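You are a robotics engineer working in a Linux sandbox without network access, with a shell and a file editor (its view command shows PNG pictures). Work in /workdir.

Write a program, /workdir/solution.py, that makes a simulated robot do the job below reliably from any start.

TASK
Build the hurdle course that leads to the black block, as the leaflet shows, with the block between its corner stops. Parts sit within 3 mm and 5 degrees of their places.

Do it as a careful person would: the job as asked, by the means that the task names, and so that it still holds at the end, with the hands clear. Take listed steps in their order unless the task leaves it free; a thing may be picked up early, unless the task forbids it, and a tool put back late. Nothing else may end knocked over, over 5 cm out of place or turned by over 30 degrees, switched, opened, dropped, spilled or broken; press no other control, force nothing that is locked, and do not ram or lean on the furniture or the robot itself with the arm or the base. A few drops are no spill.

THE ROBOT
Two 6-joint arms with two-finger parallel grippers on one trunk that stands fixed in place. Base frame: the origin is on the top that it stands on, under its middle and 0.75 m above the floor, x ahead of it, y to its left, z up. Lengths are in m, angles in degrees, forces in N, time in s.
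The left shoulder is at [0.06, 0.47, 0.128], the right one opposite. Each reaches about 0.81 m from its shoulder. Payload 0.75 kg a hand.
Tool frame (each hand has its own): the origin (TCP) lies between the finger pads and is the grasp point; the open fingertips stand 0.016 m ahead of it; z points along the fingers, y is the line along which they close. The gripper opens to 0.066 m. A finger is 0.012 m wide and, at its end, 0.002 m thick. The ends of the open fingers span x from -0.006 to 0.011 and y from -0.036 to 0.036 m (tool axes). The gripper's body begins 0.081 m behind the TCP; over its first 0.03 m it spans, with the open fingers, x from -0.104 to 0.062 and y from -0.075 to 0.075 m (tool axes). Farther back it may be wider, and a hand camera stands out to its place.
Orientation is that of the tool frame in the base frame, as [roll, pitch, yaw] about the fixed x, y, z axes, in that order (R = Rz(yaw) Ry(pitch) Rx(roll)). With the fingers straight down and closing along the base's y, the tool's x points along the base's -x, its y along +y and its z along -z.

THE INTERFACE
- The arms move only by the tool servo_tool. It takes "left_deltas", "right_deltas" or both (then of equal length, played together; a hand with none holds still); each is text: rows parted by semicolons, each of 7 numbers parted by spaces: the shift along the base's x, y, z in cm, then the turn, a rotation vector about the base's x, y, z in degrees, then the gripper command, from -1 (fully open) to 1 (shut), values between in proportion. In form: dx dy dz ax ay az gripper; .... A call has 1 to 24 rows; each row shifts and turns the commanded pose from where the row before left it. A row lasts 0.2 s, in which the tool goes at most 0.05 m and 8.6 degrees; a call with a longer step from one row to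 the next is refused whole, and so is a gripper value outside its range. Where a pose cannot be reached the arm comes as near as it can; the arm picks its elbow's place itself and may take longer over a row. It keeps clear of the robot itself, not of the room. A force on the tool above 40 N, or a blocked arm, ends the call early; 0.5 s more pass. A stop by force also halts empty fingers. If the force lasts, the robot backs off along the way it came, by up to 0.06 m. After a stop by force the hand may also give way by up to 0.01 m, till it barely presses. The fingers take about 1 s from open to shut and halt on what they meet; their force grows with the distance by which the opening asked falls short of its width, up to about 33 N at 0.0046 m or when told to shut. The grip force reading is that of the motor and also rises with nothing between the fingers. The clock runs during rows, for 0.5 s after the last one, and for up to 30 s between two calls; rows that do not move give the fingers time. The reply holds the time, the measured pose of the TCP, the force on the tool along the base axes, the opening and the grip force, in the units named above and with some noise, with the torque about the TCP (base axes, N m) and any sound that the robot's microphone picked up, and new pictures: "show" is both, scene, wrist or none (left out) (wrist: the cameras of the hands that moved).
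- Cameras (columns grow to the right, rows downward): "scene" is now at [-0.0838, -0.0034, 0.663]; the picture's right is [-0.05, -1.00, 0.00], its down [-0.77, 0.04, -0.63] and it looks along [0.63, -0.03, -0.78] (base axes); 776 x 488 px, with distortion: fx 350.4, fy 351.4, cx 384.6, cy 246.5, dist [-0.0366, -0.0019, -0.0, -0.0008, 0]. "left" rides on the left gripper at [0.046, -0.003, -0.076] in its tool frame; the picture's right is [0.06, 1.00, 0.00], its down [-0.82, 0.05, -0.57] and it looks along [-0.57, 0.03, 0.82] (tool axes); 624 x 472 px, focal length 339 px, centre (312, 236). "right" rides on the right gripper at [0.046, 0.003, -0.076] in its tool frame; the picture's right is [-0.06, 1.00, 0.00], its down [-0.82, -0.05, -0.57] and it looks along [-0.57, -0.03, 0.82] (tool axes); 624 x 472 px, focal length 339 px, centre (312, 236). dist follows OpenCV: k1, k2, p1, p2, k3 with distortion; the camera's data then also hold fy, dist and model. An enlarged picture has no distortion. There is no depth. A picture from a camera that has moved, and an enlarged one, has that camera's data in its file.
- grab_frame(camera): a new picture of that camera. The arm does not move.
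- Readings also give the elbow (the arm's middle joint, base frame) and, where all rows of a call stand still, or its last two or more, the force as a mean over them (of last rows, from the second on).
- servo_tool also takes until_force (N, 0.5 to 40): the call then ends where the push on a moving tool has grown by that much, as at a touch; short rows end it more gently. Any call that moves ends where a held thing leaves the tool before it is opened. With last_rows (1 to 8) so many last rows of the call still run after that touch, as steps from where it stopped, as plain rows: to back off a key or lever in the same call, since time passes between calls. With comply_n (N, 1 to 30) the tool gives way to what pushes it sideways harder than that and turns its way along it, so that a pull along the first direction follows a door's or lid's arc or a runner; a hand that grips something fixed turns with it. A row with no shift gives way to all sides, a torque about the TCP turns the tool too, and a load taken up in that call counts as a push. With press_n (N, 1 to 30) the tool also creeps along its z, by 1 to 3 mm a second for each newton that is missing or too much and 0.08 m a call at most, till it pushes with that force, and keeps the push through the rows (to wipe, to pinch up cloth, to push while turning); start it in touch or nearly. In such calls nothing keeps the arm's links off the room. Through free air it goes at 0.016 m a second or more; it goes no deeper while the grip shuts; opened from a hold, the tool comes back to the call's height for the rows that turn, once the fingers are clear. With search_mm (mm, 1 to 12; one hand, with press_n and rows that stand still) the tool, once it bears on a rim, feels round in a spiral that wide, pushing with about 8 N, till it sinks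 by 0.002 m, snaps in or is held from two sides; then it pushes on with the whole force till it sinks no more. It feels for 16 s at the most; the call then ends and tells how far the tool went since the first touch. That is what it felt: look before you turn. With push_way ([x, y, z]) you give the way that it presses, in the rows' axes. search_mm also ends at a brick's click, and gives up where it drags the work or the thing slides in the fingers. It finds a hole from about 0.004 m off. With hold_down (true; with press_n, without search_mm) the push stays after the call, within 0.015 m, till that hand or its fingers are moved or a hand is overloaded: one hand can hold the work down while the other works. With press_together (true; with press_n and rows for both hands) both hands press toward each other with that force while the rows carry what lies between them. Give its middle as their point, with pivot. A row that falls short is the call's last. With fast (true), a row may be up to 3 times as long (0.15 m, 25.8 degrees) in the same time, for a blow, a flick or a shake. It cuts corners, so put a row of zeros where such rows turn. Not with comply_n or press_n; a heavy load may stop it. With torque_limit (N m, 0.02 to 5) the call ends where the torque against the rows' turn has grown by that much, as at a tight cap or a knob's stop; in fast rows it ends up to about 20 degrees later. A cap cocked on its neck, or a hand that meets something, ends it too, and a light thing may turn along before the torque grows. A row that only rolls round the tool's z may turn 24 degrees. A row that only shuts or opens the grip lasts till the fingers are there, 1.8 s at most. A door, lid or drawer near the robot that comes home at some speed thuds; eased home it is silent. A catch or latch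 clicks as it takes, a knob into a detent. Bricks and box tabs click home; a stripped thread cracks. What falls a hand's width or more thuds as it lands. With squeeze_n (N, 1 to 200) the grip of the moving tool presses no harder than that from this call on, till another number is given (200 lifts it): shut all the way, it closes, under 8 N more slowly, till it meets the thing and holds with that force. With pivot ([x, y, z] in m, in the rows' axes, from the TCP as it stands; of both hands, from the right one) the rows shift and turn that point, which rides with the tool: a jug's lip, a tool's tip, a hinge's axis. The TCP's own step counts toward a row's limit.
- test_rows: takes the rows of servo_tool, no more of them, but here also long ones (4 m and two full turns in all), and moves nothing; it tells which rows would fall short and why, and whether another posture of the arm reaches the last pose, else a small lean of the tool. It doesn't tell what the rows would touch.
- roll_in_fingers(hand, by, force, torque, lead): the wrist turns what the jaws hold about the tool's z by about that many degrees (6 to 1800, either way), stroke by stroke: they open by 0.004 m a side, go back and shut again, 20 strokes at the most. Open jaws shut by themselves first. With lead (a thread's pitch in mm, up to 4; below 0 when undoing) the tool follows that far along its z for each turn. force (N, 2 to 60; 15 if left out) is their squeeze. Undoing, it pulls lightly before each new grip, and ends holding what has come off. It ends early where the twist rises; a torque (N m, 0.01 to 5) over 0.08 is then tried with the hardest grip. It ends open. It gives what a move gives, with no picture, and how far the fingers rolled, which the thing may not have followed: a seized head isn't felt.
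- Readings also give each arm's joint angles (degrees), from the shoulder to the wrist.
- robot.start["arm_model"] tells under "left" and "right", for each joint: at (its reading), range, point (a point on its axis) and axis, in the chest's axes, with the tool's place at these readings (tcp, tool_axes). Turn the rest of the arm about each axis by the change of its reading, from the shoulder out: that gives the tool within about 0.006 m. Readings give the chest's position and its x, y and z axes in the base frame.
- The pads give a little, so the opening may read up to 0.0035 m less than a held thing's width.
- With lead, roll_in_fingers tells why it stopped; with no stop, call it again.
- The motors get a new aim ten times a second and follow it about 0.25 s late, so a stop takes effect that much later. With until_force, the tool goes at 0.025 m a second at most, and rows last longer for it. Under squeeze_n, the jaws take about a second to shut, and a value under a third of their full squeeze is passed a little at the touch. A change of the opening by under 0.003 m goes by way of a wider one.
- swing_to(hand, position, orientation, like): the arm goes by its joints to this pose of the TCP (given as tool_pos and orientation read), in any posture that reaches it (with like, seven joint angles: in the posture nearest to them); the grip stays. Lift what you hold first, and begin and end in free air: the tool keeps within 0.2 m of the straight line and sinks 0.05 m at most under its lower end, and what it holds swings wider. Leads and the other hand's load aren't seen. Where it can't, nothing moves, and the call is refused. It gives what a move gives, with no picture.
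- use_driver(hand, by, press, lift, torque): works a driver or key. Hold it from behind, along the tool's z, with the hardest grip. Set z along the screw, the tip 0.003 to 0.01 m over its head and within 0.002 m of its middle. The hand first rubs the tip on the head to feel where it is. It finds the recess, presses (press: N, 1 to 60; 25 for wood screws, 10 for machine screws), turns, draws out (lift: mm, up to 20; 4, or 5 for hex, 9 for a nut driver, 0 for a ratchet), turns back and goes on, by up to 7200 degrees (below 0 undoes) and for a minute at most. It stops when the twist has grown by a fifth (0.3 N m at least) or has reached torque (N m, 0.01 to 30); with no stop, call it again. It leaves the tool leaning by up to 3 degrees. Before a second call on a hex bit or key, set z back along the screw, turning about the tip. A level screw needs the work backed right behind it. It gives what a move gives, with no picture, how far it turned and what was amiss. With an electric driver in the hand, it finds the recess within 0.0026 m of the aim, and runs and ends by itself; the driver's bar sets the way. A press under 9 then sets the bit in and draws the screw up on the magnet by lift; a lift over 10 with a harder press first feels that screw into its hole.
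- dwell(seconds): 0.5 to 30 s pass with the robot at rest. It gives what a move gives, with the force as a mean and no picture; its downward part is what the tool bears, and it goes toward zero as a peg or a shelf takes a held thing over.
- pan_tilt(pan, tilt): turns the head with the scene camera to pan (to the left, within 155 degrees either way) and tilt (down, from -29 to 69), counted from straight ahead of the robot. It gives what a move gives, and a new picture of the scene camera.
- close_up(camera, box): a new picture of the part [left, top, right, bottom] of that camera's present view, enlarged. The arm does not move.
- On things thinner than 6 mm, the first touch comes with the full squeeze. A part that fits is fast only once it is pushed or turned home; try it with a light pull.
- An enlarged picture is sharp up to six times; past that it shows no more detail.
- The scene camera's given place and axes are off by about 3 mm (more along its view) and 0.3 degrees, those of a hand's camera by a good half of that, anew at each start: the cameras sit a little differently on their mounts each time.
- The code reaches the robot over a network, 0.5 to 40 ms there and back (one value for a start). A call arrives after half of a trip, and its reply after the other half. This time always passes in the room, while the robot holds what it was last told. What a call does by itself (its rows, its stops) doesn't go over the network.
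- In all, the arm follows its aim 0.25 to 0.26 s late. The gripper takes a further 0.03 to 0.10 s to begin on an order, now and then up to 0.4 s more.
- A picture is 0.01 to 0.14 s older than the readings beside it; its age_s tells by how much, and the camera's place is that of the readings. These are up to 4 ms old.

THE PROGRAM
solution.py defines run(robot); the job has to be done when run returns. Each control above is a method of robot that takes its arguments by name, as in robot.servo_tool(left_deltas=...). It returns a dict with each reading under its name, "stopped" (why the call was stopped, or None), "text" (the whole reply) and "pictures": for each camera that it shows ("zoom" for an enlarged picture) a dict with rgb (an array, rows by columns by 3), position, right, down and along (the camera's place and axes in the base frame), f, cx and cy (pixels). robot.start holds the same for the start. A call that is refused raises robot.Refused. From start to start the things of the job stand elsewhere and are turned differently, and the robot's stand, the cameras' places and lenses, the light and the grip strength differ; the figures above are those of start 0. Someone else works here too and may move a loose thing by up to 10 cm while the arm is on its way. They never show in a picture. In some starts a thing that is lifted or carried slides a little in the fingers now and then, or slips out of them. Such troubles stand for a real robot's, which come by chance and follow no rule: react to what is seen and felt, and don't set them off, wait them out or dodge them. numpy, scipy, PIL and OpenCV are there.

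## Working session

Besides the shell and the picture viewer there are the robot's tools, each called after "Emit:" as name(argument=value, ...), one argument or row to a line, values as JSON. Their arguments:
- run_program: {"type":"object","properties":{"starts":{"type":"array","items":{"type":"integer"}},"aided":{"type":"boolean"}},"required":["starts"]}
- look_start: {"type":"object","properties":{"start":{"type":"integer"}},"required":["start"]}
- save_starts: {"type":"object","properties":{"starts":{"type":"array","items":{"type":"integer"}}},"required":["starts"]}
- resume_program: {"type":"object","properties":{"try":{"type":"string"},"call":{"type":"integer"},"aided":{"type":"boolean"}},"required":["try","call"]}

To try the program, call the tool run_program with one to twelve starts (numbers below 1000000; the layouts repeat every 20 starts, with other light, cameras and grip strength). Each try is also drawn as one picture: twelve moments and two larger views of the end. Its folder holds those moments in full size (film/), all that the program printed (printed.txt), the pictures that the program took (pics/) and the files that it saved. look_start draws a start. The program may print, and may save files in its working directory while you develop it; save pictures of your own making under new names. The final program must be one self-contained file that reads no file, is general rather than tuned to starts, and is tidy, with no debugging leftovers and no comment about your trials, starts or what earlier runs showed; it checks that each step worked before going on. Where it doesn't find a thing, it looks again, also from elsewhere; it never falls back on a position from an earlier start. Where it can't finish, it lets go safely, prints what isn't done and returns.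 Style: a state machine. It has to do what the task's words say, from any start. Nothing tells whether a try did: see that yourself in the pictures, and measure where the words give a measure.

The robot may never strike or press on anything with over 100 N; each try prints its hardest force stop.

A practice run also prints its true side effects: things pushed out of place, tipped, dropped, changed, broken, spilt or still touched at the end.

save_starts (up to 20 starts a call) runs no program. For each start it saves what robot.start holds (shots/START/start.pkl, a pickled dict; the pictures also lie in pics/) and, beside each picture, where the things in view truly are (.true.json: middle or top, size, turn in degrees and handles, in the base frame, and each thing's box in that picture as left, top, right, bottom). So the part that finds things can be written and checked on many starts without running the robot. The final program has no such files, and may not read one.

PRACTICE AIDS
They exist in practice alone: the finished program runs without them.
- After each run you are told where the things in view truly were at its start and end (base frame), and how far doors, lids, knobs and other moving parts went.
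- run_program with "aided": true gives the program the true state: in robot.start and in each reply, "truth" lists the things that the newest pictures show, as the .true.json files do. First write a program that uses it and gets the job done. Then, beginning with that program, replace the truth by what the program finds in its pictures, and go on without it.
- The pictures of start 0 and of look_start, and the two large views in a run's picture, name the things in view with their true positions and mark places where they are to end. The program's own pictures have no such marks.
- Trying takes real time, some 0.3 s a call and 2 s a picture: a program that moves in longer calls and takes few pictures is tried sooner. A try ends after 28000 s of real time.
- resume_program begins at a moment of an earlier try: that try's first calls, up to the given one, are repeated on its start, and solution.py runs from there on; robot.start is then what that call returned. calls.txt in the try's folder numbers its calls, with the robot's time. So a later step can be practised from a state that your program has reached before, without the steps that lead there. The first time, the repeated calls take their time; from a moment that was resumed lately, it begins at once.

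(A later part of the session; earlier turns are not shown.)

View /workdir/runs/016_start68/film.png

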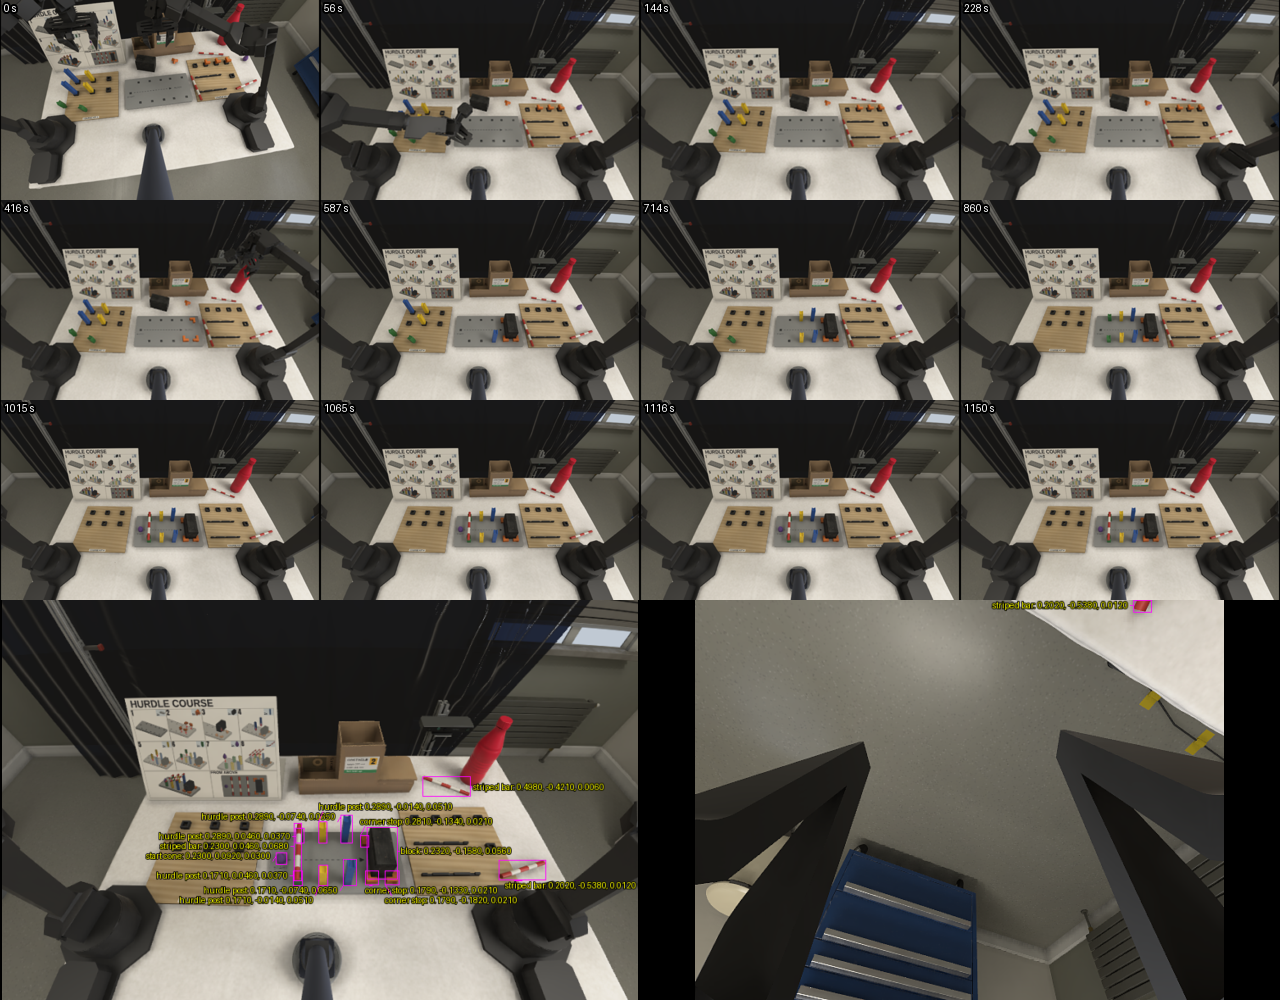

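```bash
cd /workdir && wc -l src/*.py && cat src/d_arm.py
```

```text
   204 src/a_geometry.py
   211 src/b_kit.py
   381 src/c_vision.py
   284 src/d_arm.py
   437 src/e_world.py
   211 src/f_plan.py
   492 src/g_job.py
  2220 total
# ---------------------------------------------------------------- the arms

SHOULDERS = {'left': (0.06, 0.47, 0.128), 'right': (0.06, -0.47, 0.128)}
JOINT_SIGNS = {'left': np.array([-1, 1, 1, -1, 1, -1]), 'right': np.ones(6)}
UPPER_ARM, FOREARM, HAND = np.array([0.05955, 0, 0.3]), 0.3, 0.1997
REACH = 0.585
LINK = block_solid((-50, -50, -40), (65, 50, 345))
JOINT_LOW = np.array([-150, -98, 33, -115, 15, -170]) * DEG
JOINT_HIGH = np.array([150, 66, 168, 115, 121, 170]) * DEG
TYPICAL_LOAD = np.array([1, 7, 3.5, 0.3, 0.3, 0.05])
JOINT_SAG = np.array([0, -1.2, -0.35, -0.27, -0.24, -0.1]) * DEG
JOINT_FRICTION = np.array([0.12, 1.0, 0.37, 0.13, 0.2, 0.2]) * DEG
JOINT_STILL = np.array([0.02, 0.02, 0.025, 0.06, 0.06, 0.15]) * DEG
MODEL_DOUBT = np.r_[np.full(6, 2 * DEG), np.array([0.01, 1, 1, 0.4, 0.4, 0.1]) * DEG,
                    np.full(3, 0.3 * DEG), np.full(3, 5 * MM), np.full(3, 0.2 * DEG), np.full(3, 1.5 * MM)]
MODEL_NOISE = np.r_[np.full(3, 0.08 * DEG), np.full(3, 0.3 * MM)]
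FAST, SLOW, GENTLE = 32 * MM, 10 * MM, 3.5 * MM


def spins(axis, angles):
    i, j = (axis + 1) % 3, (axis + 2) % 3
    result = np.zeros(np.shape(angles) + (3, 3))
    result[..., axis, axis] = 1
    result[..., i, i] = result[..., j, j] = np.cos(angles)
    result[..., j, i] = np.sin(angles)
    result[..., i, j] = -np.sin(angles)
    return result


def links_of(joints):
    """The elbow, the wrist and the rotation after each joint, from the shoulder."""
    rotations = list(itertools.accumulate((spins(axis, joints[..., k]) for k, axis in enumerate((2, 1, 1, 2, 1, 2))),
                                          np.matmul))
    elbow = rotations[1] @ UPPER_ARM
    return elbow, elbow + rotations[2][..., 2] * FOREARM, rotations


def tool_of(joints):
    _, wrist, rotations = links_of(joints)
    frames = np.zeros(joints.shape[:-1] + (4, 4))
    frames[..., :3, :3], frames[..., :3, 3], frames[..., 3, 3] = rotations[5], wrist + rotations[5][..., 2] * HAND, 1
    return frames


def joints_of(frames):
    """Joint angles for tool poses counted from the shoulder; out of reach the arm is stretched."""
    wrist = frames[..., :3, 3] - HAND * frames[..., :3, 2]
    upper, offset = np.linalg.norm(UPPER_ARM), np.arctan2(UPPER_ARM[0], UPPER_ARM[2])
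    bend = np.arccos(np.clip(((wrist ** 2).sum(-1) - upper ** 2 - FOREARM ** 2) / (2 * upper * FOREARM), -1, 1))
    waist = np.arctan2(wrist[..., 1], wrist[..., 0])
    shoulder = (np.arctan2(np.hypot(wrist[..., 0], wrist[..., 1]), wrist[..., 2]) - offset
                - np.arctan2(FOREARM * np.sin(bend), upper + FOREARM * np.cos(bend)))
    rest = np.swapaxes(spins(2, waist) @ spins(1, shoulder + bend + offset), -1, -2) @ frames[..., :3, :3]
    return np.stack([waist, shoulder, bend + offset, np.arctan2(rest[..., 1, 2], rest[..., 0, 2]),
                     np.arccos(np.clip(rest[..., 2, 2], -1, 1)), np.arctan2(rest[..., 2, 1], -rest[..., 2, 0])], -1)


def within_limits(joints):
    return ((joints > JOINT_LOW) & (joints < JOINT_HIGH)).all(-1)


def load_of(joints):
    """The torque of the arm's weight on each joint, as a share of a typical one."""
    elbow, wrist, rotations = links_of(joints)
    forward, hand = rotations[2][..., 2], rotations[5]
    masses = [(0.8, elbow * 0.7), (0.35, elbow + forward * 0.1), (0.45, elbow + forward * 0.24),
              (0.12, wrist + hand[..., 2] * 0.045), (0.6, wrist + hand @ (-0.015, 0, 0.085))]
    hinges = [(0 * elbow, rotations[0][..., 1]), (elbow, rotations[0][..., 1]), (wrist, forward),
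              (wrist, rotations[3][..., 1]), (wrist, hand[..., 2])]
    torques = [sum((axis * np.cross(centre - point, -9.81 * mass * UP)).sum(-1) for mass, centre in masses[k:])
               for k, (point, axis) in enumerate(hinges)]
    return np.stack([0 * torques[0]] + torques, -1) / TYPICAL_LOAD


def read_pose(reply, side):
    return pose(reply[f'{side}_tool_pos'], Rotation.from_euler('xyz', reply[f'{side}_orientation'], True).as_matrix())


def subdivided(path, stride, swing=6.5 * DEG):
    """The joint path, without its first point, in steps that move the tool by a stride at the most."""
    path = np.asarray(path)
    dense = np.vstack([np.linspace(a, b, 12, endpoint=False) for a, b in zip(path, path[1:])] + [path[-1:]])
    tools = tool_of(dense)
    turned = np.arccos(np.clip(((tools[1:, :3, :3] * tools[:-1, :3, :3]).sum((1, 2)) - 1) / 2, -1, 1))
    effort = np.maximum(np.linalg.norm(np.diff(tools[:, :3, 3], axis=0), axis=1) / stride,
                        np.maximum(turned, abs(np.diff(dense, axis=0)).max(1)) / swing)
    done = np.r_[0, np.cumsum(effort + 1e-9)]
    wanted = np.linspace(0, done[-1], int(done[-1]) + 2)[1:]
    return np.stack([np.interp(wanted, done, column) for column in dense.T], 1)


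class Interrupted(Exception):
    """A move ended early or somewhere else than it should."""


class Arm:
    """One arm. Its joints are the true angles, which a calibration derives from the readings."""

    def __init__(self, robot, side):
        self.robot, self.side, self.shoulder = robot, side, pose(SHOULDERS[side])
        self.errors, self.sightings = np.zeros(len(MODEL_DOUBT)), []
        self.doubt = np.diag(MODEL_DOUBT ** 2)
        self.told_mount = inverse(read_pose(robot.start, side)) @ told_pose(robot.start['pictures'][side])
        self.white = white_of(robot.start['pictures'][side])
        self.grip, self.way, self.trims = -1.0, np.zeros(6), np.zeros((2, 6))
        self.command, self.synced = None, False
        self.note(robot.start)

    def note(self, reply):
        self.reading = joints_of(inverse(self.shoulder) @ read_pose(reply, self.side))
        self.opening = reply[f'{self.side}_gripper_width']
        return reply

    def look(self, point=None, half_width=None, screens=()):
        """A view of the hand's camera, enlarged round a point if one is given; the hand is among its screens."""
        if point is None:
            picture = self.robot.grab_frame(camera=self.side)['pictures'][self.side]
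        else:
            picture = enlarged(self.robot, self.side, self.robot.start['pictures'][self.side],
                               self.tool @ self.mount, point, half_width)
        self.reading = joints_of(inverse(self.shoulder) @ told_pose(picture) @ inverse(self.told_mount))
        return View(picture, self.tool @ self.mount, self.white, hand_solids(self.tool, self.opening)[:2] + list(screens))

    # ---- the calibrated model

    def cameras_at(self, readings, errors):
        joints = readings + errors[:6] + errors[6:12] * load_of(readings)
        return nudged(self.shoulder, errors[12:18]) @ tool_of(joints) @ nudged(self.told_mount, errors[18:])

    @property
    def base(self):
        return nudged(self.shoulder, self.errors[12:18])

    @property
    def mount(self):
        return nudged(self.told_mount, self.errors[18:])

    @property
    def joints(self):
        return self.reading + self.errors[:6] + self.errors[6:12] * load_of(self.reading)

    @property
    def tool(self):
        return self.tools_at(self.joints)

    def tools_at(self, joints):
        return self.base @ tool_of(joints)

    def distance_to(self, tool):
        return np.linalg.norm(self.tool[:3, 3] - tool[:3, 3])

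    def forearm_points(self, joints):
        """Points along the underside of the forearm."""
        elbow, wrist, _ = links_of(joints)
        middle = apply(self.base, elbow[:, None] + (wrist - elbow)[:, None] * np.linspace(0, 1.1, 16)[:, None])
        return np.hstack([middle + offset for offset in np.array([(0, 0, -45), (25, 25, -35), (25, -25, -35),
                                                                  (-25, 25, -35), (-25, -25, -35)]) * MM])

    def link_solids(self, into):
        """The upper arm and the forearm as they stand, in the frame into which a pose leads."""
        elbow, _, rotations = links_of(self.joints)
        return [(LINK, into @ self.base @ frame) for frame in (pose(rotation=rotations[1]), pose(elbow, rotations[2]))]

    def solve(self, tools):
        return joints_of(inverse(self.base) @ tools)

    def camera_slopes(self, readings):
        """The cameras at some readings, and how they move with each error of the model."""
        cameras = self.cameras_at(readings, self.errors)
        moved = np.array([self.cameras_at(readings, self.errors + step) for step in np.eye(len(self.errors)) * 1e-6])
        skew = moved[..., :3, :3] @ np.swapaxes(cameras[:, :3, :3], 1, 2)
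        steps = np.concatenate([skew[..., (2, 0, 1), (1, 2, 0)], moved[..., :3, 3] - cameras[:, :3, 3]], -1)
        return cameras, steps.transpose(1, 2, 0) / 1e-6

    def camera_doubt(self):
        slope = self.camera_slopes(self.reading[None])[1][0]
        return np.sqrt(np.diag(slope @ self.doubt @ slope.T) + MODEL_NOISE ** 2)

    def learn(self, sighting):
        """Refits the model with one more measured camera pose."""
        spread = np.linalg.inv(sighting.weight + np.eye(6)) + np.diag(MODEL_NOISE ** 2)
        self.sightings.append((self.reading, sighting.frame, np.linalg.inv(spread)))
        readings, frames, weights = (np.array(column) for column in zip(*self.sightings))
        for _ in range(4):
            cameras, slopes = self.camera_slopes(readings)
            gaps = np.array([difference(camera, frame) for camera, frame in zip(cameras, frames)])
            trust = 1 / np.maximum(1, np.einsum('ni,nij,nj->n', gaps, weights, gaps) / 20) ** 0.5
            weighted = np.swapaxes(slopes, 1, 2) @ weights * trust[:, None, None]
            self.doubt = np.linalg.inv((weighted @ slopes).sum(0) + np.diag(MODEL_DOUBT ** -2))
            self.errors = self.errors + self.doubt @ ((weighted @ gaps[..., None]).sum(0)[:, 0]
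                                                      - self.errors / MODEL_DOUBT ** 2)

    # ---- moving

    def swing(self, tool):
        """Goes by the robot's own path to a pose as it reads, after which the command is known."""
        angles = np.insert(joints_of(inverse(self.shoulder) @ tool) * JOINT_SIGNS[self.side], 2, 0) / DEG
        reply = self.note(self.robot.swing_to(
            hand=self.side, position=tool[:3, 3].tolist(), like=angles.tolist(),
            orientation=Rotation.from_matrix(tool[:3, :3]).as_euler('xyz', degrees=True).tolist()))
        if reply['stopped']:
            self.command = None
            raise Interrupted(reply['stopped'])
        self.command, self.way, self.synced = tool, np.zeros(6), True

    def lag(self, readings, way):
        """By how much the command has to lead joints that move the given way."""
        return JOINT_SAG * load_of(readings) + JOINT_FRICTION * way + np.where(way > 0, self.trims[1], self.trims[0])

    def send(self, commands):
        """Plays commanded tool poses, one to a row."""
        rows, last, self.command = [], self.command, None
        for command in commands:
            step = difference(last, command)
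            count = int(max(np.linalg.norm(step[:3]) / (8.3 * DEG), np.linalg.norm(step[3:]) / 0.048)) + 1
            row = (*step[3:] * 100 / count, *step[:3] / DEG / count, self.grip)
            rows += [' '.join(f'{value:.4f}' for value in row)] * count
            last = command
        for first in range(0, len(rows), 24):
            reply = self.note(self.robot.servo_tool(**{f'{self.side}_deltas': ';'.join(rows[first:first + 24])}))
            if reply['stopped']:
                raise Interrupted(reply['stopped'])
        self.command = last

    def follow(self, legs, stride, free=True):
        """Moves along legs of joint angles, pausing at the corners and leading each joint by its friction."""
        start, mark, aims = self.joints, self.reading, []
        for leg in legs:
            joints = subdivided([start, *np.atleast_2d(leg)], stride)
            readings = joints - self.errors[:6] - self.errors[6:12] * load_of(joints - self.errors[:6])
            before = readings[0] - joints[0] + start
            for reading in readings:
                moved = abs(reading - mark) > JOINT_STILL
                way, mark = np.where(moved, np.sign(reading - mark), self.way), np.where(moved, reading, mark)
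                if (way != self.way)[:3].any() and (stride < FAST or reading is readings[0] or not aims):
                    aims.append(before + self.lag(before, way))
                self.way, before = way, reading
                aims.append(reading + self.lag(reading, way))
            aims.append(aims[-1])
            start = joints[-1]
        self.send(self.shoulder @ tool_of(np.array(aims)))
        short = before - self.reading
        if free:
            if self.distance_to(self.tools_at(start)) > 15 * MM or abs(short).max() > 4 * DEG:
                self.command = None
                raise Interrupted('the arm did not get there')
            self.trims[(self.way > 0).astype(int), range(6)] += 0.6 * np.clip(short, -0.6 * DEG, 0.6 * DEG)

    def line_to(self, tool):
        """Joint angles along the straight way from the present tool pose to another."""
        start = self.tool
        step = difference(start, tool)
        shares = np.linspace(0, 1, int(np.linalg.norm(step[3:]) / (8 * MM)) + 2)[1:]
        joints = self.solve(np.array([nudged(start, step * share) for share in shares]))
        if abs(np.diff(np.vstack([self.joints, joints]), axis=0)).max() > 60 * DEG:
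            raise Interrupted('no straight way')
        return joints

    def glide(self, tool, stride=SLOW, free=True):
        self.follow([self.line_to(tool)], stride, free)

    def settle(self, tool, tolerances, point=(0, 0, 0)):
        """Corrects until a point of the tool is within the tolerances (sideways, in height) of where it belongs."""
        for _ in range(3):
            miss = difference(self.tool, tool, point)
            if np.hypot(*miss[3:5]) < tolerances[0] and abs(miss[5]) < tolerances[1] and abs(miss[:3]).max() < DEG:
                break
            self.glide(tool)

    def set_opening(self, opening):
        self.grip = float(np.clip(1 - 2 * opening / OPEN, -1, 1))
        self.send([self.command] * 2)

    def regain(self):
        """After a move that ended early, takes the command to be what would hold the arm where it is."""
        self.command, self.synced = self.shoulder @ tool_of(self.reading + self.lag(self.reading, self.way)), False

    def back_off(self, shift):
        """Shifts the command as it stands, which leaves the arm free of whatever it pressed on."""
        before = self.reading
        self.send([shifted(self.command, shift * share) for share in np.linspace(0.2, 1, 5)])
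        self.way = np.where(abs(self.reading - before) > JOINT_STILL, np.sign(self.reading - before), self.way)
        if not self.synced:
            self.regain()
```

```bash
cd /workdir && cat src/g_job.py
```

```text
# ---------------------------------------------------------------- the job

class State(Enum):
    SET_UP = auto()
    CALIBRATE = auto()
    SURVEY = auto()
    EXAMINE = auto()
    CHOOSE = auto()
    SEARCH = auto()
    INSPECT = auto()
    GRASP = auto()
    CARRY = auto()
    SEAT = auto()
    RELEASE = auto()
    VERIFY = auto()
    RECOVER = auto()
    FINISH = auto()
    DONE = auto()


SEAT_TRIALS = [(0, 0, 0), (0, 0, 0), (0, 0, 1), (0, 0, -1), (1.1, 0, 0), (0, 1.1, 0), (-1.1, 0, 0), (0, -1.1, 0),
               (0, 0, 2), (0, 0, -2), (1.4, 1.4, 0), (-1.4, 1.4, 0), (-1.4, -1.4, 0), (1.4, -1.4, 0)]  # x, y, turn
SEARCH_POINTS = [(x, y, 0) for y in (-0.15, 0.15, -0.45, 0.45) for x in (-0.12, 0.12)]
TRIES_PER_STEP, TRIES_PER_GOAL, MOST_INTERRUPTIONS = 6, 5, 40


def parking_pose(side):
    way = 1 if side == 'left' else -1
    return pose((0.1, 0.72 * way, 0.28)) @ turn(2, (180 + 60 * way) * DEG) @ turn(0, np.pi)


def looking_pose(arm, point, distance, slant, heading, lean):
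    """The tool pose whose camera sees a point at a distance, slant off the fingers' direction."""
    rotation = turn(2, heading) @ turn(1, np.pi - lean)
    ray = rotation[:3, :3] @ (-np.sin(slant), 0, np.cos(slant))
    return shifted(rotation, point - ray * distance - apply(rotation, arm.mount[:3, 3]))


class Job:
    """The state machine. Each state's method does its step, checks it and returns the next state."""

    def __init__(self, robot):
        self.robot, self.world = robot, World(robot)
        self.arms = [Arm(robot, side) for side in SHOULDERS]
        self.rng = np.random.default_rng(1)
        self.tries, self.failed_tools = Counter(), []
        self.move = self.held = self.place = self.release_opening = None
        self.state = State.SET_UP

    def run(self):
        while self.state is not State.DONE:
            self.state = self.step()
        if not self.world.goals:
            print('Not done: the whole course, as its plate was not found.')
        for goal in self.world.goals:
            if not self.world.part_in(goal):
                print(f'Not done: {goal.name}.')

    def step(self):
        try:
            return getattr(self, self.state.name.lower())()
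        except (Interrupted, self.robot.Refused, ValueError, IndexError, cv2.error) as trouble:
            print(f'{self.state.name.capitalize()} was interrupted: {trouble}')
            return State.DONE if self.tried('interruption') > MOST_INTERRUPTIONS + 5 else State.RECOVER

    # ---- helpers

    @property
    def arm(self):
        return self.move.arm

    @property
    def kind(self):
        return self.move.part.kind

    def tried(self, what):
        """Counts one more try of something and tells how many there have been."""
        self.tries[what] += 1
        return self.tries[what]

    def travel(self, arm, tool, load=np.zeros((0, 3))):
        """Takes an arm to a tool pose over everything that is known to stand on the table."""
        end = arm.solve(tool)
        if abs(end - arm.joints).max() > 2 * DEG:
            cloud = np.vstack([BODY_CLOUD, finger_cloud(arm.opening), load])
            legs = find_path(arm, end, cloud, self.world.relief())
            if legs is None:
                raise Interrupted('no free way')
            arm.follow(legs, FAST)

    def park(self, but=None):
        for arm in self.arms:
            if arm is not but:
                if arm.distance_to(parking_pose(arm.side)) > 0.04:
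                    self.travel(arm, parking_pose(arm.side))
                if not arm.synced:
                    arm.swing(parking_pose(arm.side))

    def spread_fingers(self, arm, tool, least):
        """Opens the fingers, fully if there is room for that at a tool pose, so that they hide less."""
        roomy = self.world.relief().room(tool[None], finger_cloud(OPEN))[0] >= 3 * MM
        opening = OPEN if roomy else least
        if abs(arm.opening - opening) > 3 * MM:
            arm.set_opening(opening)

    def viewing_poses(self, arm, points, nearest, farthest):
        """Safe tool poses, spread over the arm's range, from which its camera sees one of the points."""
        uniform = self.rng.uniform
        tools = np.array([looking_pose(arm, self.rng.choice(points), uniform(nearest, farthest), uniform(18, 50) * DEG,
                                       uniform(-np.pi, np.pi), uniform(-25, 35) * DEG) for _ in range(1500)])
        able = within_limits(arm.solve(tools)) & within_limits(arm.solve(shifted(tools, 0.03 * UP)))
        tools = tools[able & (tools[:, 2, 3] < 0.24)][:400]
        cloud, relief = np.vstack([BODY_CLOUD, finger_cloud(OPEN)]), self.world.relief()
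        for shift in np.array([(0, 0, -45), (20, 20, -20), (20, -20, -20), (-20, 20, -20), (-20, -20, -20)]) * MM:
            tools = tools[relief.room(shifted(tools, shift), cloud) == Relief.MARGINS[-1]]
        return tools

    def hover_over(self, point, nearest, farthest):
        """Takes the arm that gets the nearest and steepest clear view of a point there; None if neither can."""
        found = []
        solids = [(solid, inverse(frame)) for solid, frame in self.world.solids()
                  if solid.depth(apply(inverse(frame), point)) < -12 * MM]
        for arm in self.arms:
            for tool in self.viewing_poses(arm, [point], nearest, farthest)[:60]:
                eye = apply(tool, arm.mount[:3, 3])
                if all(solid.pierced(apply(into, eye), apply(into, [point]), 5 * MM)[0] > 1 for solid, into in solids):
                    found.append((angle_between(eye - point, UP) + np.linalg.norm(eye - point) / nearest, arm, tool))
        if not found:
            return None
        _, arm, tool = min(found, key=lambda entry: entry[0])
        self.park(but=arm)
        self.travel(arm, tool)
        self.spread_fingers(arm, tool, arm.opening)
        return arm

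    def close_view(self, arm, part, spread=1.0):
        return arm.look(part.centre, part.kind.shape.size * spread + 12 * MM, self.world.solids(without=part))

    def learn(self, arm, least):
        """Measures the hand camera's pose on the plate and, if enough marks show, refines the arm's model."""
        view, doubt = arm.look(screens=self.world.solids()[1:]), arm.camera_doubt()
        if doubt[:3].max() > 0.4 * DEG or doubt[3:].max() > 2 * MM:
            view.frame = search_camera(view, self.world.plate, np.repeat([doubt[:3].max(), doubt[3:].max()], 3), self.rng)
        sighting = sight_plate([view], self.world.plate, doubt * 3)
        if sighting.match > 0.6 and sighting.count > least:
            arm.learn(sighting)

    # ---- getting ready

    def set_up(self):
        """Draws the arms in, turns them aside and looks the table over."""
        for arm in self.arms:
            parked = joints_of(inverse(arm.shoulder) @ parking_pose(arm.side))
            arm.swing(arm.shoulder @ tool_of(np.r_[arm.reading[0], parked[1:]]))
            arm.swing(parking_pose(arm.side))
        if not any(self.world.turn_head(pan, tilt) for pan, tilt in ((0, 52), (0, 62), (25, 50), (-25, 50), (0, 40))):
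            return State.DONE
        self.world.survey()
        return State.CALIBRATE

    def calibrate(self):
        """Shows the plate to each hand's camera from the poses that tell the most about its arm."""
        points = apply(self.world.plate, self.rng.uniform((-0.03, -0.1, PLATE_TOP), (0.03, 0.1, PLATE_TOP), (50, 3)))
        for arm in self.arms:
            self.park(but=arm)
            tools = self.viewing_poses(arm, points, 0.17, 0.42)
            while len(tools) and len(arm.sightings) < 9 and self.tried(('calibration', arm.side)) < 20:
                cameras, slopes = arm.camera_slopes(arm.solve(tools))
                distances = np.linalg.norm(cameras[:, :3, 3] - self.world.plate[:3, 3], axis=1)
                slopes = slopes / MODEL_NOISE[:, None] / np.maximum(1, distances / 0.25)[:, None, None] ** 2
                gain = np.linalg.slogdet(np.eye(6) + slopes @ arm.doubt @ np.swapaxes(slopes, 1, 2))[1]
                gain -= 0.3 * abs(arm.solve(tools) - arm.joints).max(1)
                if not arm.sightings:
                    gain = -abs(distances - 0.25) - abs(cameras[:, 2, 2] + 0.95)
                self.travel(arm, tools[gain.argmax()])
                tools = np.delete(tools, gain.argmax(), 0)
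                self.learn(arm, 60)
        self.tried('calibrated')
        if min(len(arm.sightings) for arm in self.arms) < 4:
            print('The hand cameras could not be calibrated on the plate.')
            return State.FINISH
        return State.SURVEY

    # ---- deciding

    def survey(self):
        self.park()
        self.world.survey()
        return State.EXAMINE

    def examine(self):
        """Looks down from a hand at the parts that have been seen from one side only."""
        parts = [part for part in self.world.parts if not part.examined]
        if not parts:
            return State.CHOOSE
        first = min(parts, key=lambda part: part.centre[1])
        arm = self.hover_over(first.centre, 0.22, 0.34)
        view = arm and arm.look(screens=self.world.fixtures)
        for part in parts if arm else []:
            ray = view.eye - part.centre
            plain = view.shows(apply(part.frame, part.kind.shape.cloud), border=30).mean() > 0.8
            if part is first or (plain and angle_between(ray, UP) < 40 * DEG and np.linalg.norm(ray) < 0.38):
                part.examined = self.world.remeasure(part, self.close_view(arm, part, 1.5))
        first.examined = True
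        return State.EXAMINE

    def aversion(self, arm, tools):
        """Extra cost for grasps like those that have failed."""
        costs = np.zeros(tools.shape[:-2])
        for failed in self.failed_tools:
            costs += 2.0 * ((np.linalg.norm(tools[..., :3, 3] - failed[:3, 3], axis=-1) < 12 * MM)
                            & turned_alike(tools, failed, 25 * DEG))
        return costs

    def choose(self):
        goals = self.world.open_goals()
        if not goals:
            return State.VERIFY
        allowed = TRIES_PER_STEP + TRIES_PER_GOAL * sum(goal.step == goals[0].step for goal in self.world.goals)
        if self.tried(('step', goals[0].step)) > allowed:
            return State.FINISH
        self.move = plan(self.world, self.arms, self.world.loose_parts([goals[0].kind]), goals, self.aversion)
        if self.move is None and self.tries['search']:
            self.move = plan_clearing(self.world, self.arms, goals, self.aversion)
        self.tries['look'] = self.tries['carry'] = self.tries['search'] = 0
        return State.INSPECT if self.move else State.SEARCH

    def search(self):
        """Looks from the hands: at the parts that seem impossible to take, and all over the table for missing ones."""
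        goal = self.world.open_goals()[0]
        kind = goal.kind
        self.tries.update(['search', ('step', goal.step)])
        for part in self.world.loose_parts([kind]):
            arm = self.hover_over(part.centre, 0.13, 0.26)
            if arm and not self.world.remeasure(part, self.close_view(arm, part)):
                self.world.parts.remove(part)
        for point in SEARCH_POINTS:
            if self.world.missing(kind):
                arm = self.hover_over(apply(self.world.plate, point + self.rng.uniform(-0.05, 0.05, 3) * (1, 1, 0)), 0.28, 0.4)
                if arm:
                    self.world.gather(arm.look(), arm.look)
        return State.EXAMINE

    # ---- taking a part

    def inspect(self):
        """Hovers over the part, measures it with the hand's camera and plans the grasp anew."""
        arm, part, here = self.arm, self.move.part, self.move.tool
        hover = backed(here, self.kind.grasps.backs[self.move.grasp])
        self.park(but=arm)
        self.spread_fingers(arm, hover, self.move.opening)
        self.travel(arm, hover)
        if not self.world.remeasure(part, self.close_view(arm, part)):
            print(f'The {self.kind.name} is not where it was.')
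            return self.forget(part)
        if part not in self.world.loose_parts():
            return State.CHOOSE

        def aversion(other, tools):
            return self.aversion(other, tools) + 1.0 * ~turned_alike(tools, here, 15 * DEG) + 2.0 * (other is not arm)

        move = cheapest_move(part, self.arms, self.move.places, self.world.relief(without=part), aversion)
        if move is None or move.cost > self.move.cost + 3 or self.tried('look') > 4:
            return State.CHOOSE
        self.move, step = move, difference(here, move.tool)
        close = move.arm is arm and np.linalg.norm(step[:3]) < 22 * DEG and np.linalg.norm(step[3:]) < 12 * MM
        return State.GRASP if close else State.INSPECT

    def forget(self, part):
        """Clears the view, so that a part whose pose is in doubt is looked for anew."""
        self.park()
        self.world.parts.remove(part)
        return State.SURVEY

    def grasp(self):
        arm, move, grasps = self.arm, self.move, self.kind.grasps
        width, back = grasps.widths[move.grasp], grasps.backs[move.grasp]
        arm.grip = float(np.clip(1 - 2 * move.opening / OPEN, -1, 1))
        for distance in (back - 8 * MM, back - 18 * MM):
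            arm.glide(backed(move.tool, distance))
        arm.settle(backed(move.tool, back - 18 * MM), (1.3 * MM, 2 * MM))
        arm.glide(move.tool, free=False)
        if arm.distance_to(move.tool) < 7 * MM:
            arm.settle(move.tool, (1.2 * MM, 1.2 * MM))
        if arm.distance_to(move.tool) < 4.5 * MM:
            arm.set_opening(0)
        if not width - 5 * MM < arm.opening < width + 2.5 * MM:
            print(f'The fingers did not get hold of the {self.kind.name}.')
            self.failed_tools.append(move.tool)
            arm.set_opening(move.opening)
            arm.glide(backed(arm.tool, back), free=False)
            return self.forget(move.part)
        self.held = self.squared_up(inverse(arm.tool) @ move.part.frame)
        self.world.parts.remove(move.part)
        arm.glide(shifted(arm.tool, LIFT * UP), GENTLE, free=False)
        return State.CARRY

    def squared_up(self, held):
        """A part's pose in the tool frame after the fingers have centred it and lined it up with their pads."""
        planned = inverse(self.move.tool) @ self.move.part.frame
        pivot = inverse(planned)[:3, 3]
        return nudged(planned, difference(planned, held, pivot) * (0, 1, 0, 1, 0, 1), pivot)

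    @property
    def foot(self):
        """The middle of the held part's lower end, in the tool frame."""
        return apply(self.held, (0, 0, -PEG_LENGTH if PEG in self.kind.shape.solids else 0))

    def holds(self):
        return self.held is not None and self.arm.opening > 5 * MM

    def measure_held(self):
        """Updates where the part sits in the hand, from the hand's camera and the head's."""
        if not self.holds():
            raise Interrupted(f'the {self.kind.name} slipped out')
        arm, shape = self.arm, self.kind.shape
        centre = apply(arm.tool @ self.held, shape.centre)
        views = near, far = arm.look(centre, shape.size + 7 * MM), self.world.look_at(centre, shape.size * 1.2)
        into = inverse(arm.tool)
        fingers = hand_solids(np.eye(4), arm.opening + 3.7 * MM)
        around = [(solid, into @ frame) for solid, frame in self.world.solids()]
        near.frame, near.screens, near.slack = arm.mount, fingers[:2] + around, 0.1 * MM
        far.frame, far.screens, far.slack = into @ far.frame, fingers + around + arm.link_solids(into), 1.0 * MM
        fit = fit_held(self.kind, self.held, views)
        if fit.match > 0.45:
            self.held = fit.frame

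    # ---- putting it down

    def carry(self):
        """Picks the best place for the part as it is held and takes it there."""
        arm, kind, part = self.arm, self.kind, self.move.part
        self.measure_held()
        relief, tool = self.world.relief(), inverse(self.held)
        grasp = Grasps(backed(tool[None], 2 * MM), kind.grasps.widths[[self.move.grasp]],
                       np.array([grasp_back(kind.shape, tool) - 2 * MM]), np.zeros(1))

        def best_of(places):
            costs = place_costs(arm, kind, grasp, places, relief)[:, 0]
            return places[costs.argmin()] if np.isfinite(costs).any() else None

        place = best_of(self.move.places) if self.tried('carry') <= 3 else None
        if place is None:
            place = best_of(waystations(self.world, relief, part, self.arms)) or Place(part.frame, 0.0, None, part.frame)
        frames = place.frame @ np.array(kind.symmetries)
        costs, openings = rate(arm, grasp, frames, relief)
        twin = costs[0].argmin()
        self.place = Place(frames[twin], 0.0, place.goal, place.settled)
        self.release_opening = max(openings[0, twin], grasp.widths[0] + 7 * MM)
        self.travel(arm, shifted(self.place.frame @ tool, LIFT * UP), apply(self.held, kind.shape.cloud))
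        return State.SEAT

    def aim(self):
        """The tool pose, as the arm's model counts, that puts the part in its place."""
        arm = self.arm
        self.measure_held()
        target = self.place.frame @ inverse(self.held)
        if self.place.goal:
            view = arm.look(screens=self.world.solids()[1:] + Part(self.kind, arm.tool @ self.held).solids)
            sighting = sight_plate([view], self.world.plate, np.repeat([0.15 * DEG, 0.8 * MM], 3), (6, 4, 2, 2))
            if sighting.match > 0.5 and sighting.count > 8:
                target = view.frame @ inverse(sighting.frame) @ target
        return target

    def push_home(self, target):
        """Lowers the part in one steady way, as the joints follow best then; tells whether it went all the way in."""
        arm, sinks, foot = self.arm, self.kind.sinks, self.foot
        for clearance in (12 * MM, 7 * MM, 3 * MM):
            arm.glide(shifted(target, (sinks + clearance) * UP))
        arm.settle(shifted(target, (sinks + 3 * MM) * UP), (0.8 * MM, 2 * MM), foot)
        arm.glide(shifted(target, -1.5 * MM * UP), GENTLE, free=False)
        for push in (3 * MM, 5 * MM):
            x, y, height = difference(target, arm.tool, foot)[3:]
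            if 1.5 * MM < height < sinks - 4 * MM and np.hypot(x, y) < 4 * MM:
                arm.glide(shifted(target, (x, y, -push)), GENTLE, free=False)
        x, y, height = difference(target, arm.tool, foot)[3:]
        return height < 3 * MM and np.hypot(x, y) < 4 * MM

    def may_let_go(self, target):
        """Whether a part that went in is still straight in the fingers and, if it is a bar, midway on its posts."""
        before = self.held
        lengthwise = difference(target, self.arm.tool, self.foot)[3:] @ self.place.frame[:3, 0]
        self.measure_held()
        straight = angle_between(before[:3, 2], self.held[:3, 2]) < 10 * DEG
        return straight and (self.kind is not BAR or abs(lengthwise) < 1.2 * MM)

    def seat(self):
        """Sets the part down on a free spot, or into its goal, feeling round that if it doesn't go in."""
        arm, shape, planned = self.arm, self.kind.shape, self.held
        for x, y, turns in SEAT_TRIALS:
            target = self.aim()
            slid = difference(planned, self.held, shape.centre)
            if (np.linalg.norm(slid[:3]) > 9 * DEG or np.linalg.norm(slid[3:]) > 6 * MM) and self.tries['carry'] < 8:
                return State.CARRY
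            if not self.place.goal:
                for clearance in (12 * MM, 4 * MM):
                    arm.glide(shifted(target, clearance * UP))
                arm.glide(target, GENTLE, free=False)
                return State.RELEASE
            trial = nudged(target, np.r_[0, 0, turns * (shape.twist or DEG), x * MM, y * MM, 0], self.foot)
            if self.push_home(trial) and self.may_let_go(target):
                return State.RELEASE
            arm.glide(shifted(arm.tool, 12 * MM * UP), GENTLE, free=False)
            arm.glide(shifted(target, (self.kind.sinks + 17 * MM) * UP))
        print(f'The {self.place.goal.name} did not go in.')
        self.tries['carry'] += 3
        return State.CARRY

    def release(self):
        arm, kind, place = self.arm, self.kind, self.place
        back = grasp_back(kind.shape, inverse(self.held))
        part, self.held = Part(kind, place.frame if place.goal else place.settled), None
        self.world.parts.append(part)
        arm.set_opening(self.release_opening)
        arm.glide(backed(arm.tool, back), free=False)
        self.spread_fingers(arm, arm.tool, arm.opening)
        if place.goal:
            self.learn(arm, 15)
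            self.check(arm, part, place.goal)
        elif not self.world.remeasure(part, self.close_view(arm, part)):
            return self.forget(part)
        return State.SURVEY

    def check(self, arm, part, goal):
        """Looks from a hand whether a part sits in its goal, and notes it if not."""
        fit = self.world.fit_seated(part, self.close_view(arm, part), SEATED_DOUBT)
        if fit.counts.sum() > 20 and (fit.match < 0.5 or not sits_in(goal, fit.frame)):
            print(f'The {goal.name} does not sit right.')
            part.frame = fit.frame
            if fit.match < 0.5:
                self.forget(part)

    # ---- ending

    def verify(self):
        """Takes a close look at each part of the course, and a second one from a hand where it seems off."""
        if self.tried('verification') > 3:
            return State.FINISH
        self.park()
        doubtful = []
        for goal in self.world.goals:
            part = self.world.part_in(goal)
            view = self.world.look_at(part.centre, part.kind.shape.size * 1.2, self.world.solids(without=part))
            fit = self.world.fit_seated(part, view, SEATED_DOUBT * (0.4, 0.4, 0.4, 1, 1, 0.2))
            if fit.counts.sum() > 20 and (fit.match < 0.5 or not sits_in(goal, fit.frame)):
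                doubtful.append((part, goal))
        for part, goal in doubtful:
            arm = self.hover_over(part.centre, 0.13, 0.26)
            if arm:
                self.learn(arm, 15)
                self.check(arm, part, goal)
        return State.SURVEY if self.world.open_goals() else State.FINISH

    def recover(self):
        """After an interruption: gets the hands clear and goes on with the part that is held, if any."""
        for arm in self.arms:
            if arm.command is None:
                arm.regain()
        if not self.holds():
            self.held = None
        for arm in self.arms:
            carrying = self.held is not None and arm is self.arm
            if not carrying and arm.grip == 1:
                arm.set_opening(arm.opening + 14 * MM)
            if arm.tool[2, 3] < 0.2:
                arm.back_off(25 * MM * (UP if carrying else -arm.tool[:3, 2]))
        if self.held is not None and (self.tries['carry'] > 6 or self.tries['interruption'] > MOST_INTERRUPTIONS):
            return self.put_down()
        if self.tries['interruption'] > MOST_INTERRUPTIONS:
            return State.FINISH
        if self.held is not None:
            return State.CARRY
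        return State.SURVEY if self.tries['calibrated'] else State.CALIBRATE if self.world.floors else State.SET_UP

    def put_down(self):
        """Lowers the part that is held onto whatever lies under it."""
        arm, frame = self.arm, self.arm.tool @ self.held
        points = np.vstack([apply(frame, self.kind.shape.cloud), apply(arm.tool, finger_cloud(arm.opening)),
                            apply(arm.tool, BODY_CLOUD)])
        drop = (points[:, 2] - self.world.relief().heights_under(points)).min() - MM
        frame = shifted(frame, -drop * UP)
        self.place, self.release_opening = Place(frame, 0.0, None, frame), arm.opening + 10 * MM
        arm.glide(frame @ inverse(self.held), free=False)
        return State.RELEASE

    def finish(self):
        self.park()
        return State.DONE


def run(robot):
    Job(robot).run()
```

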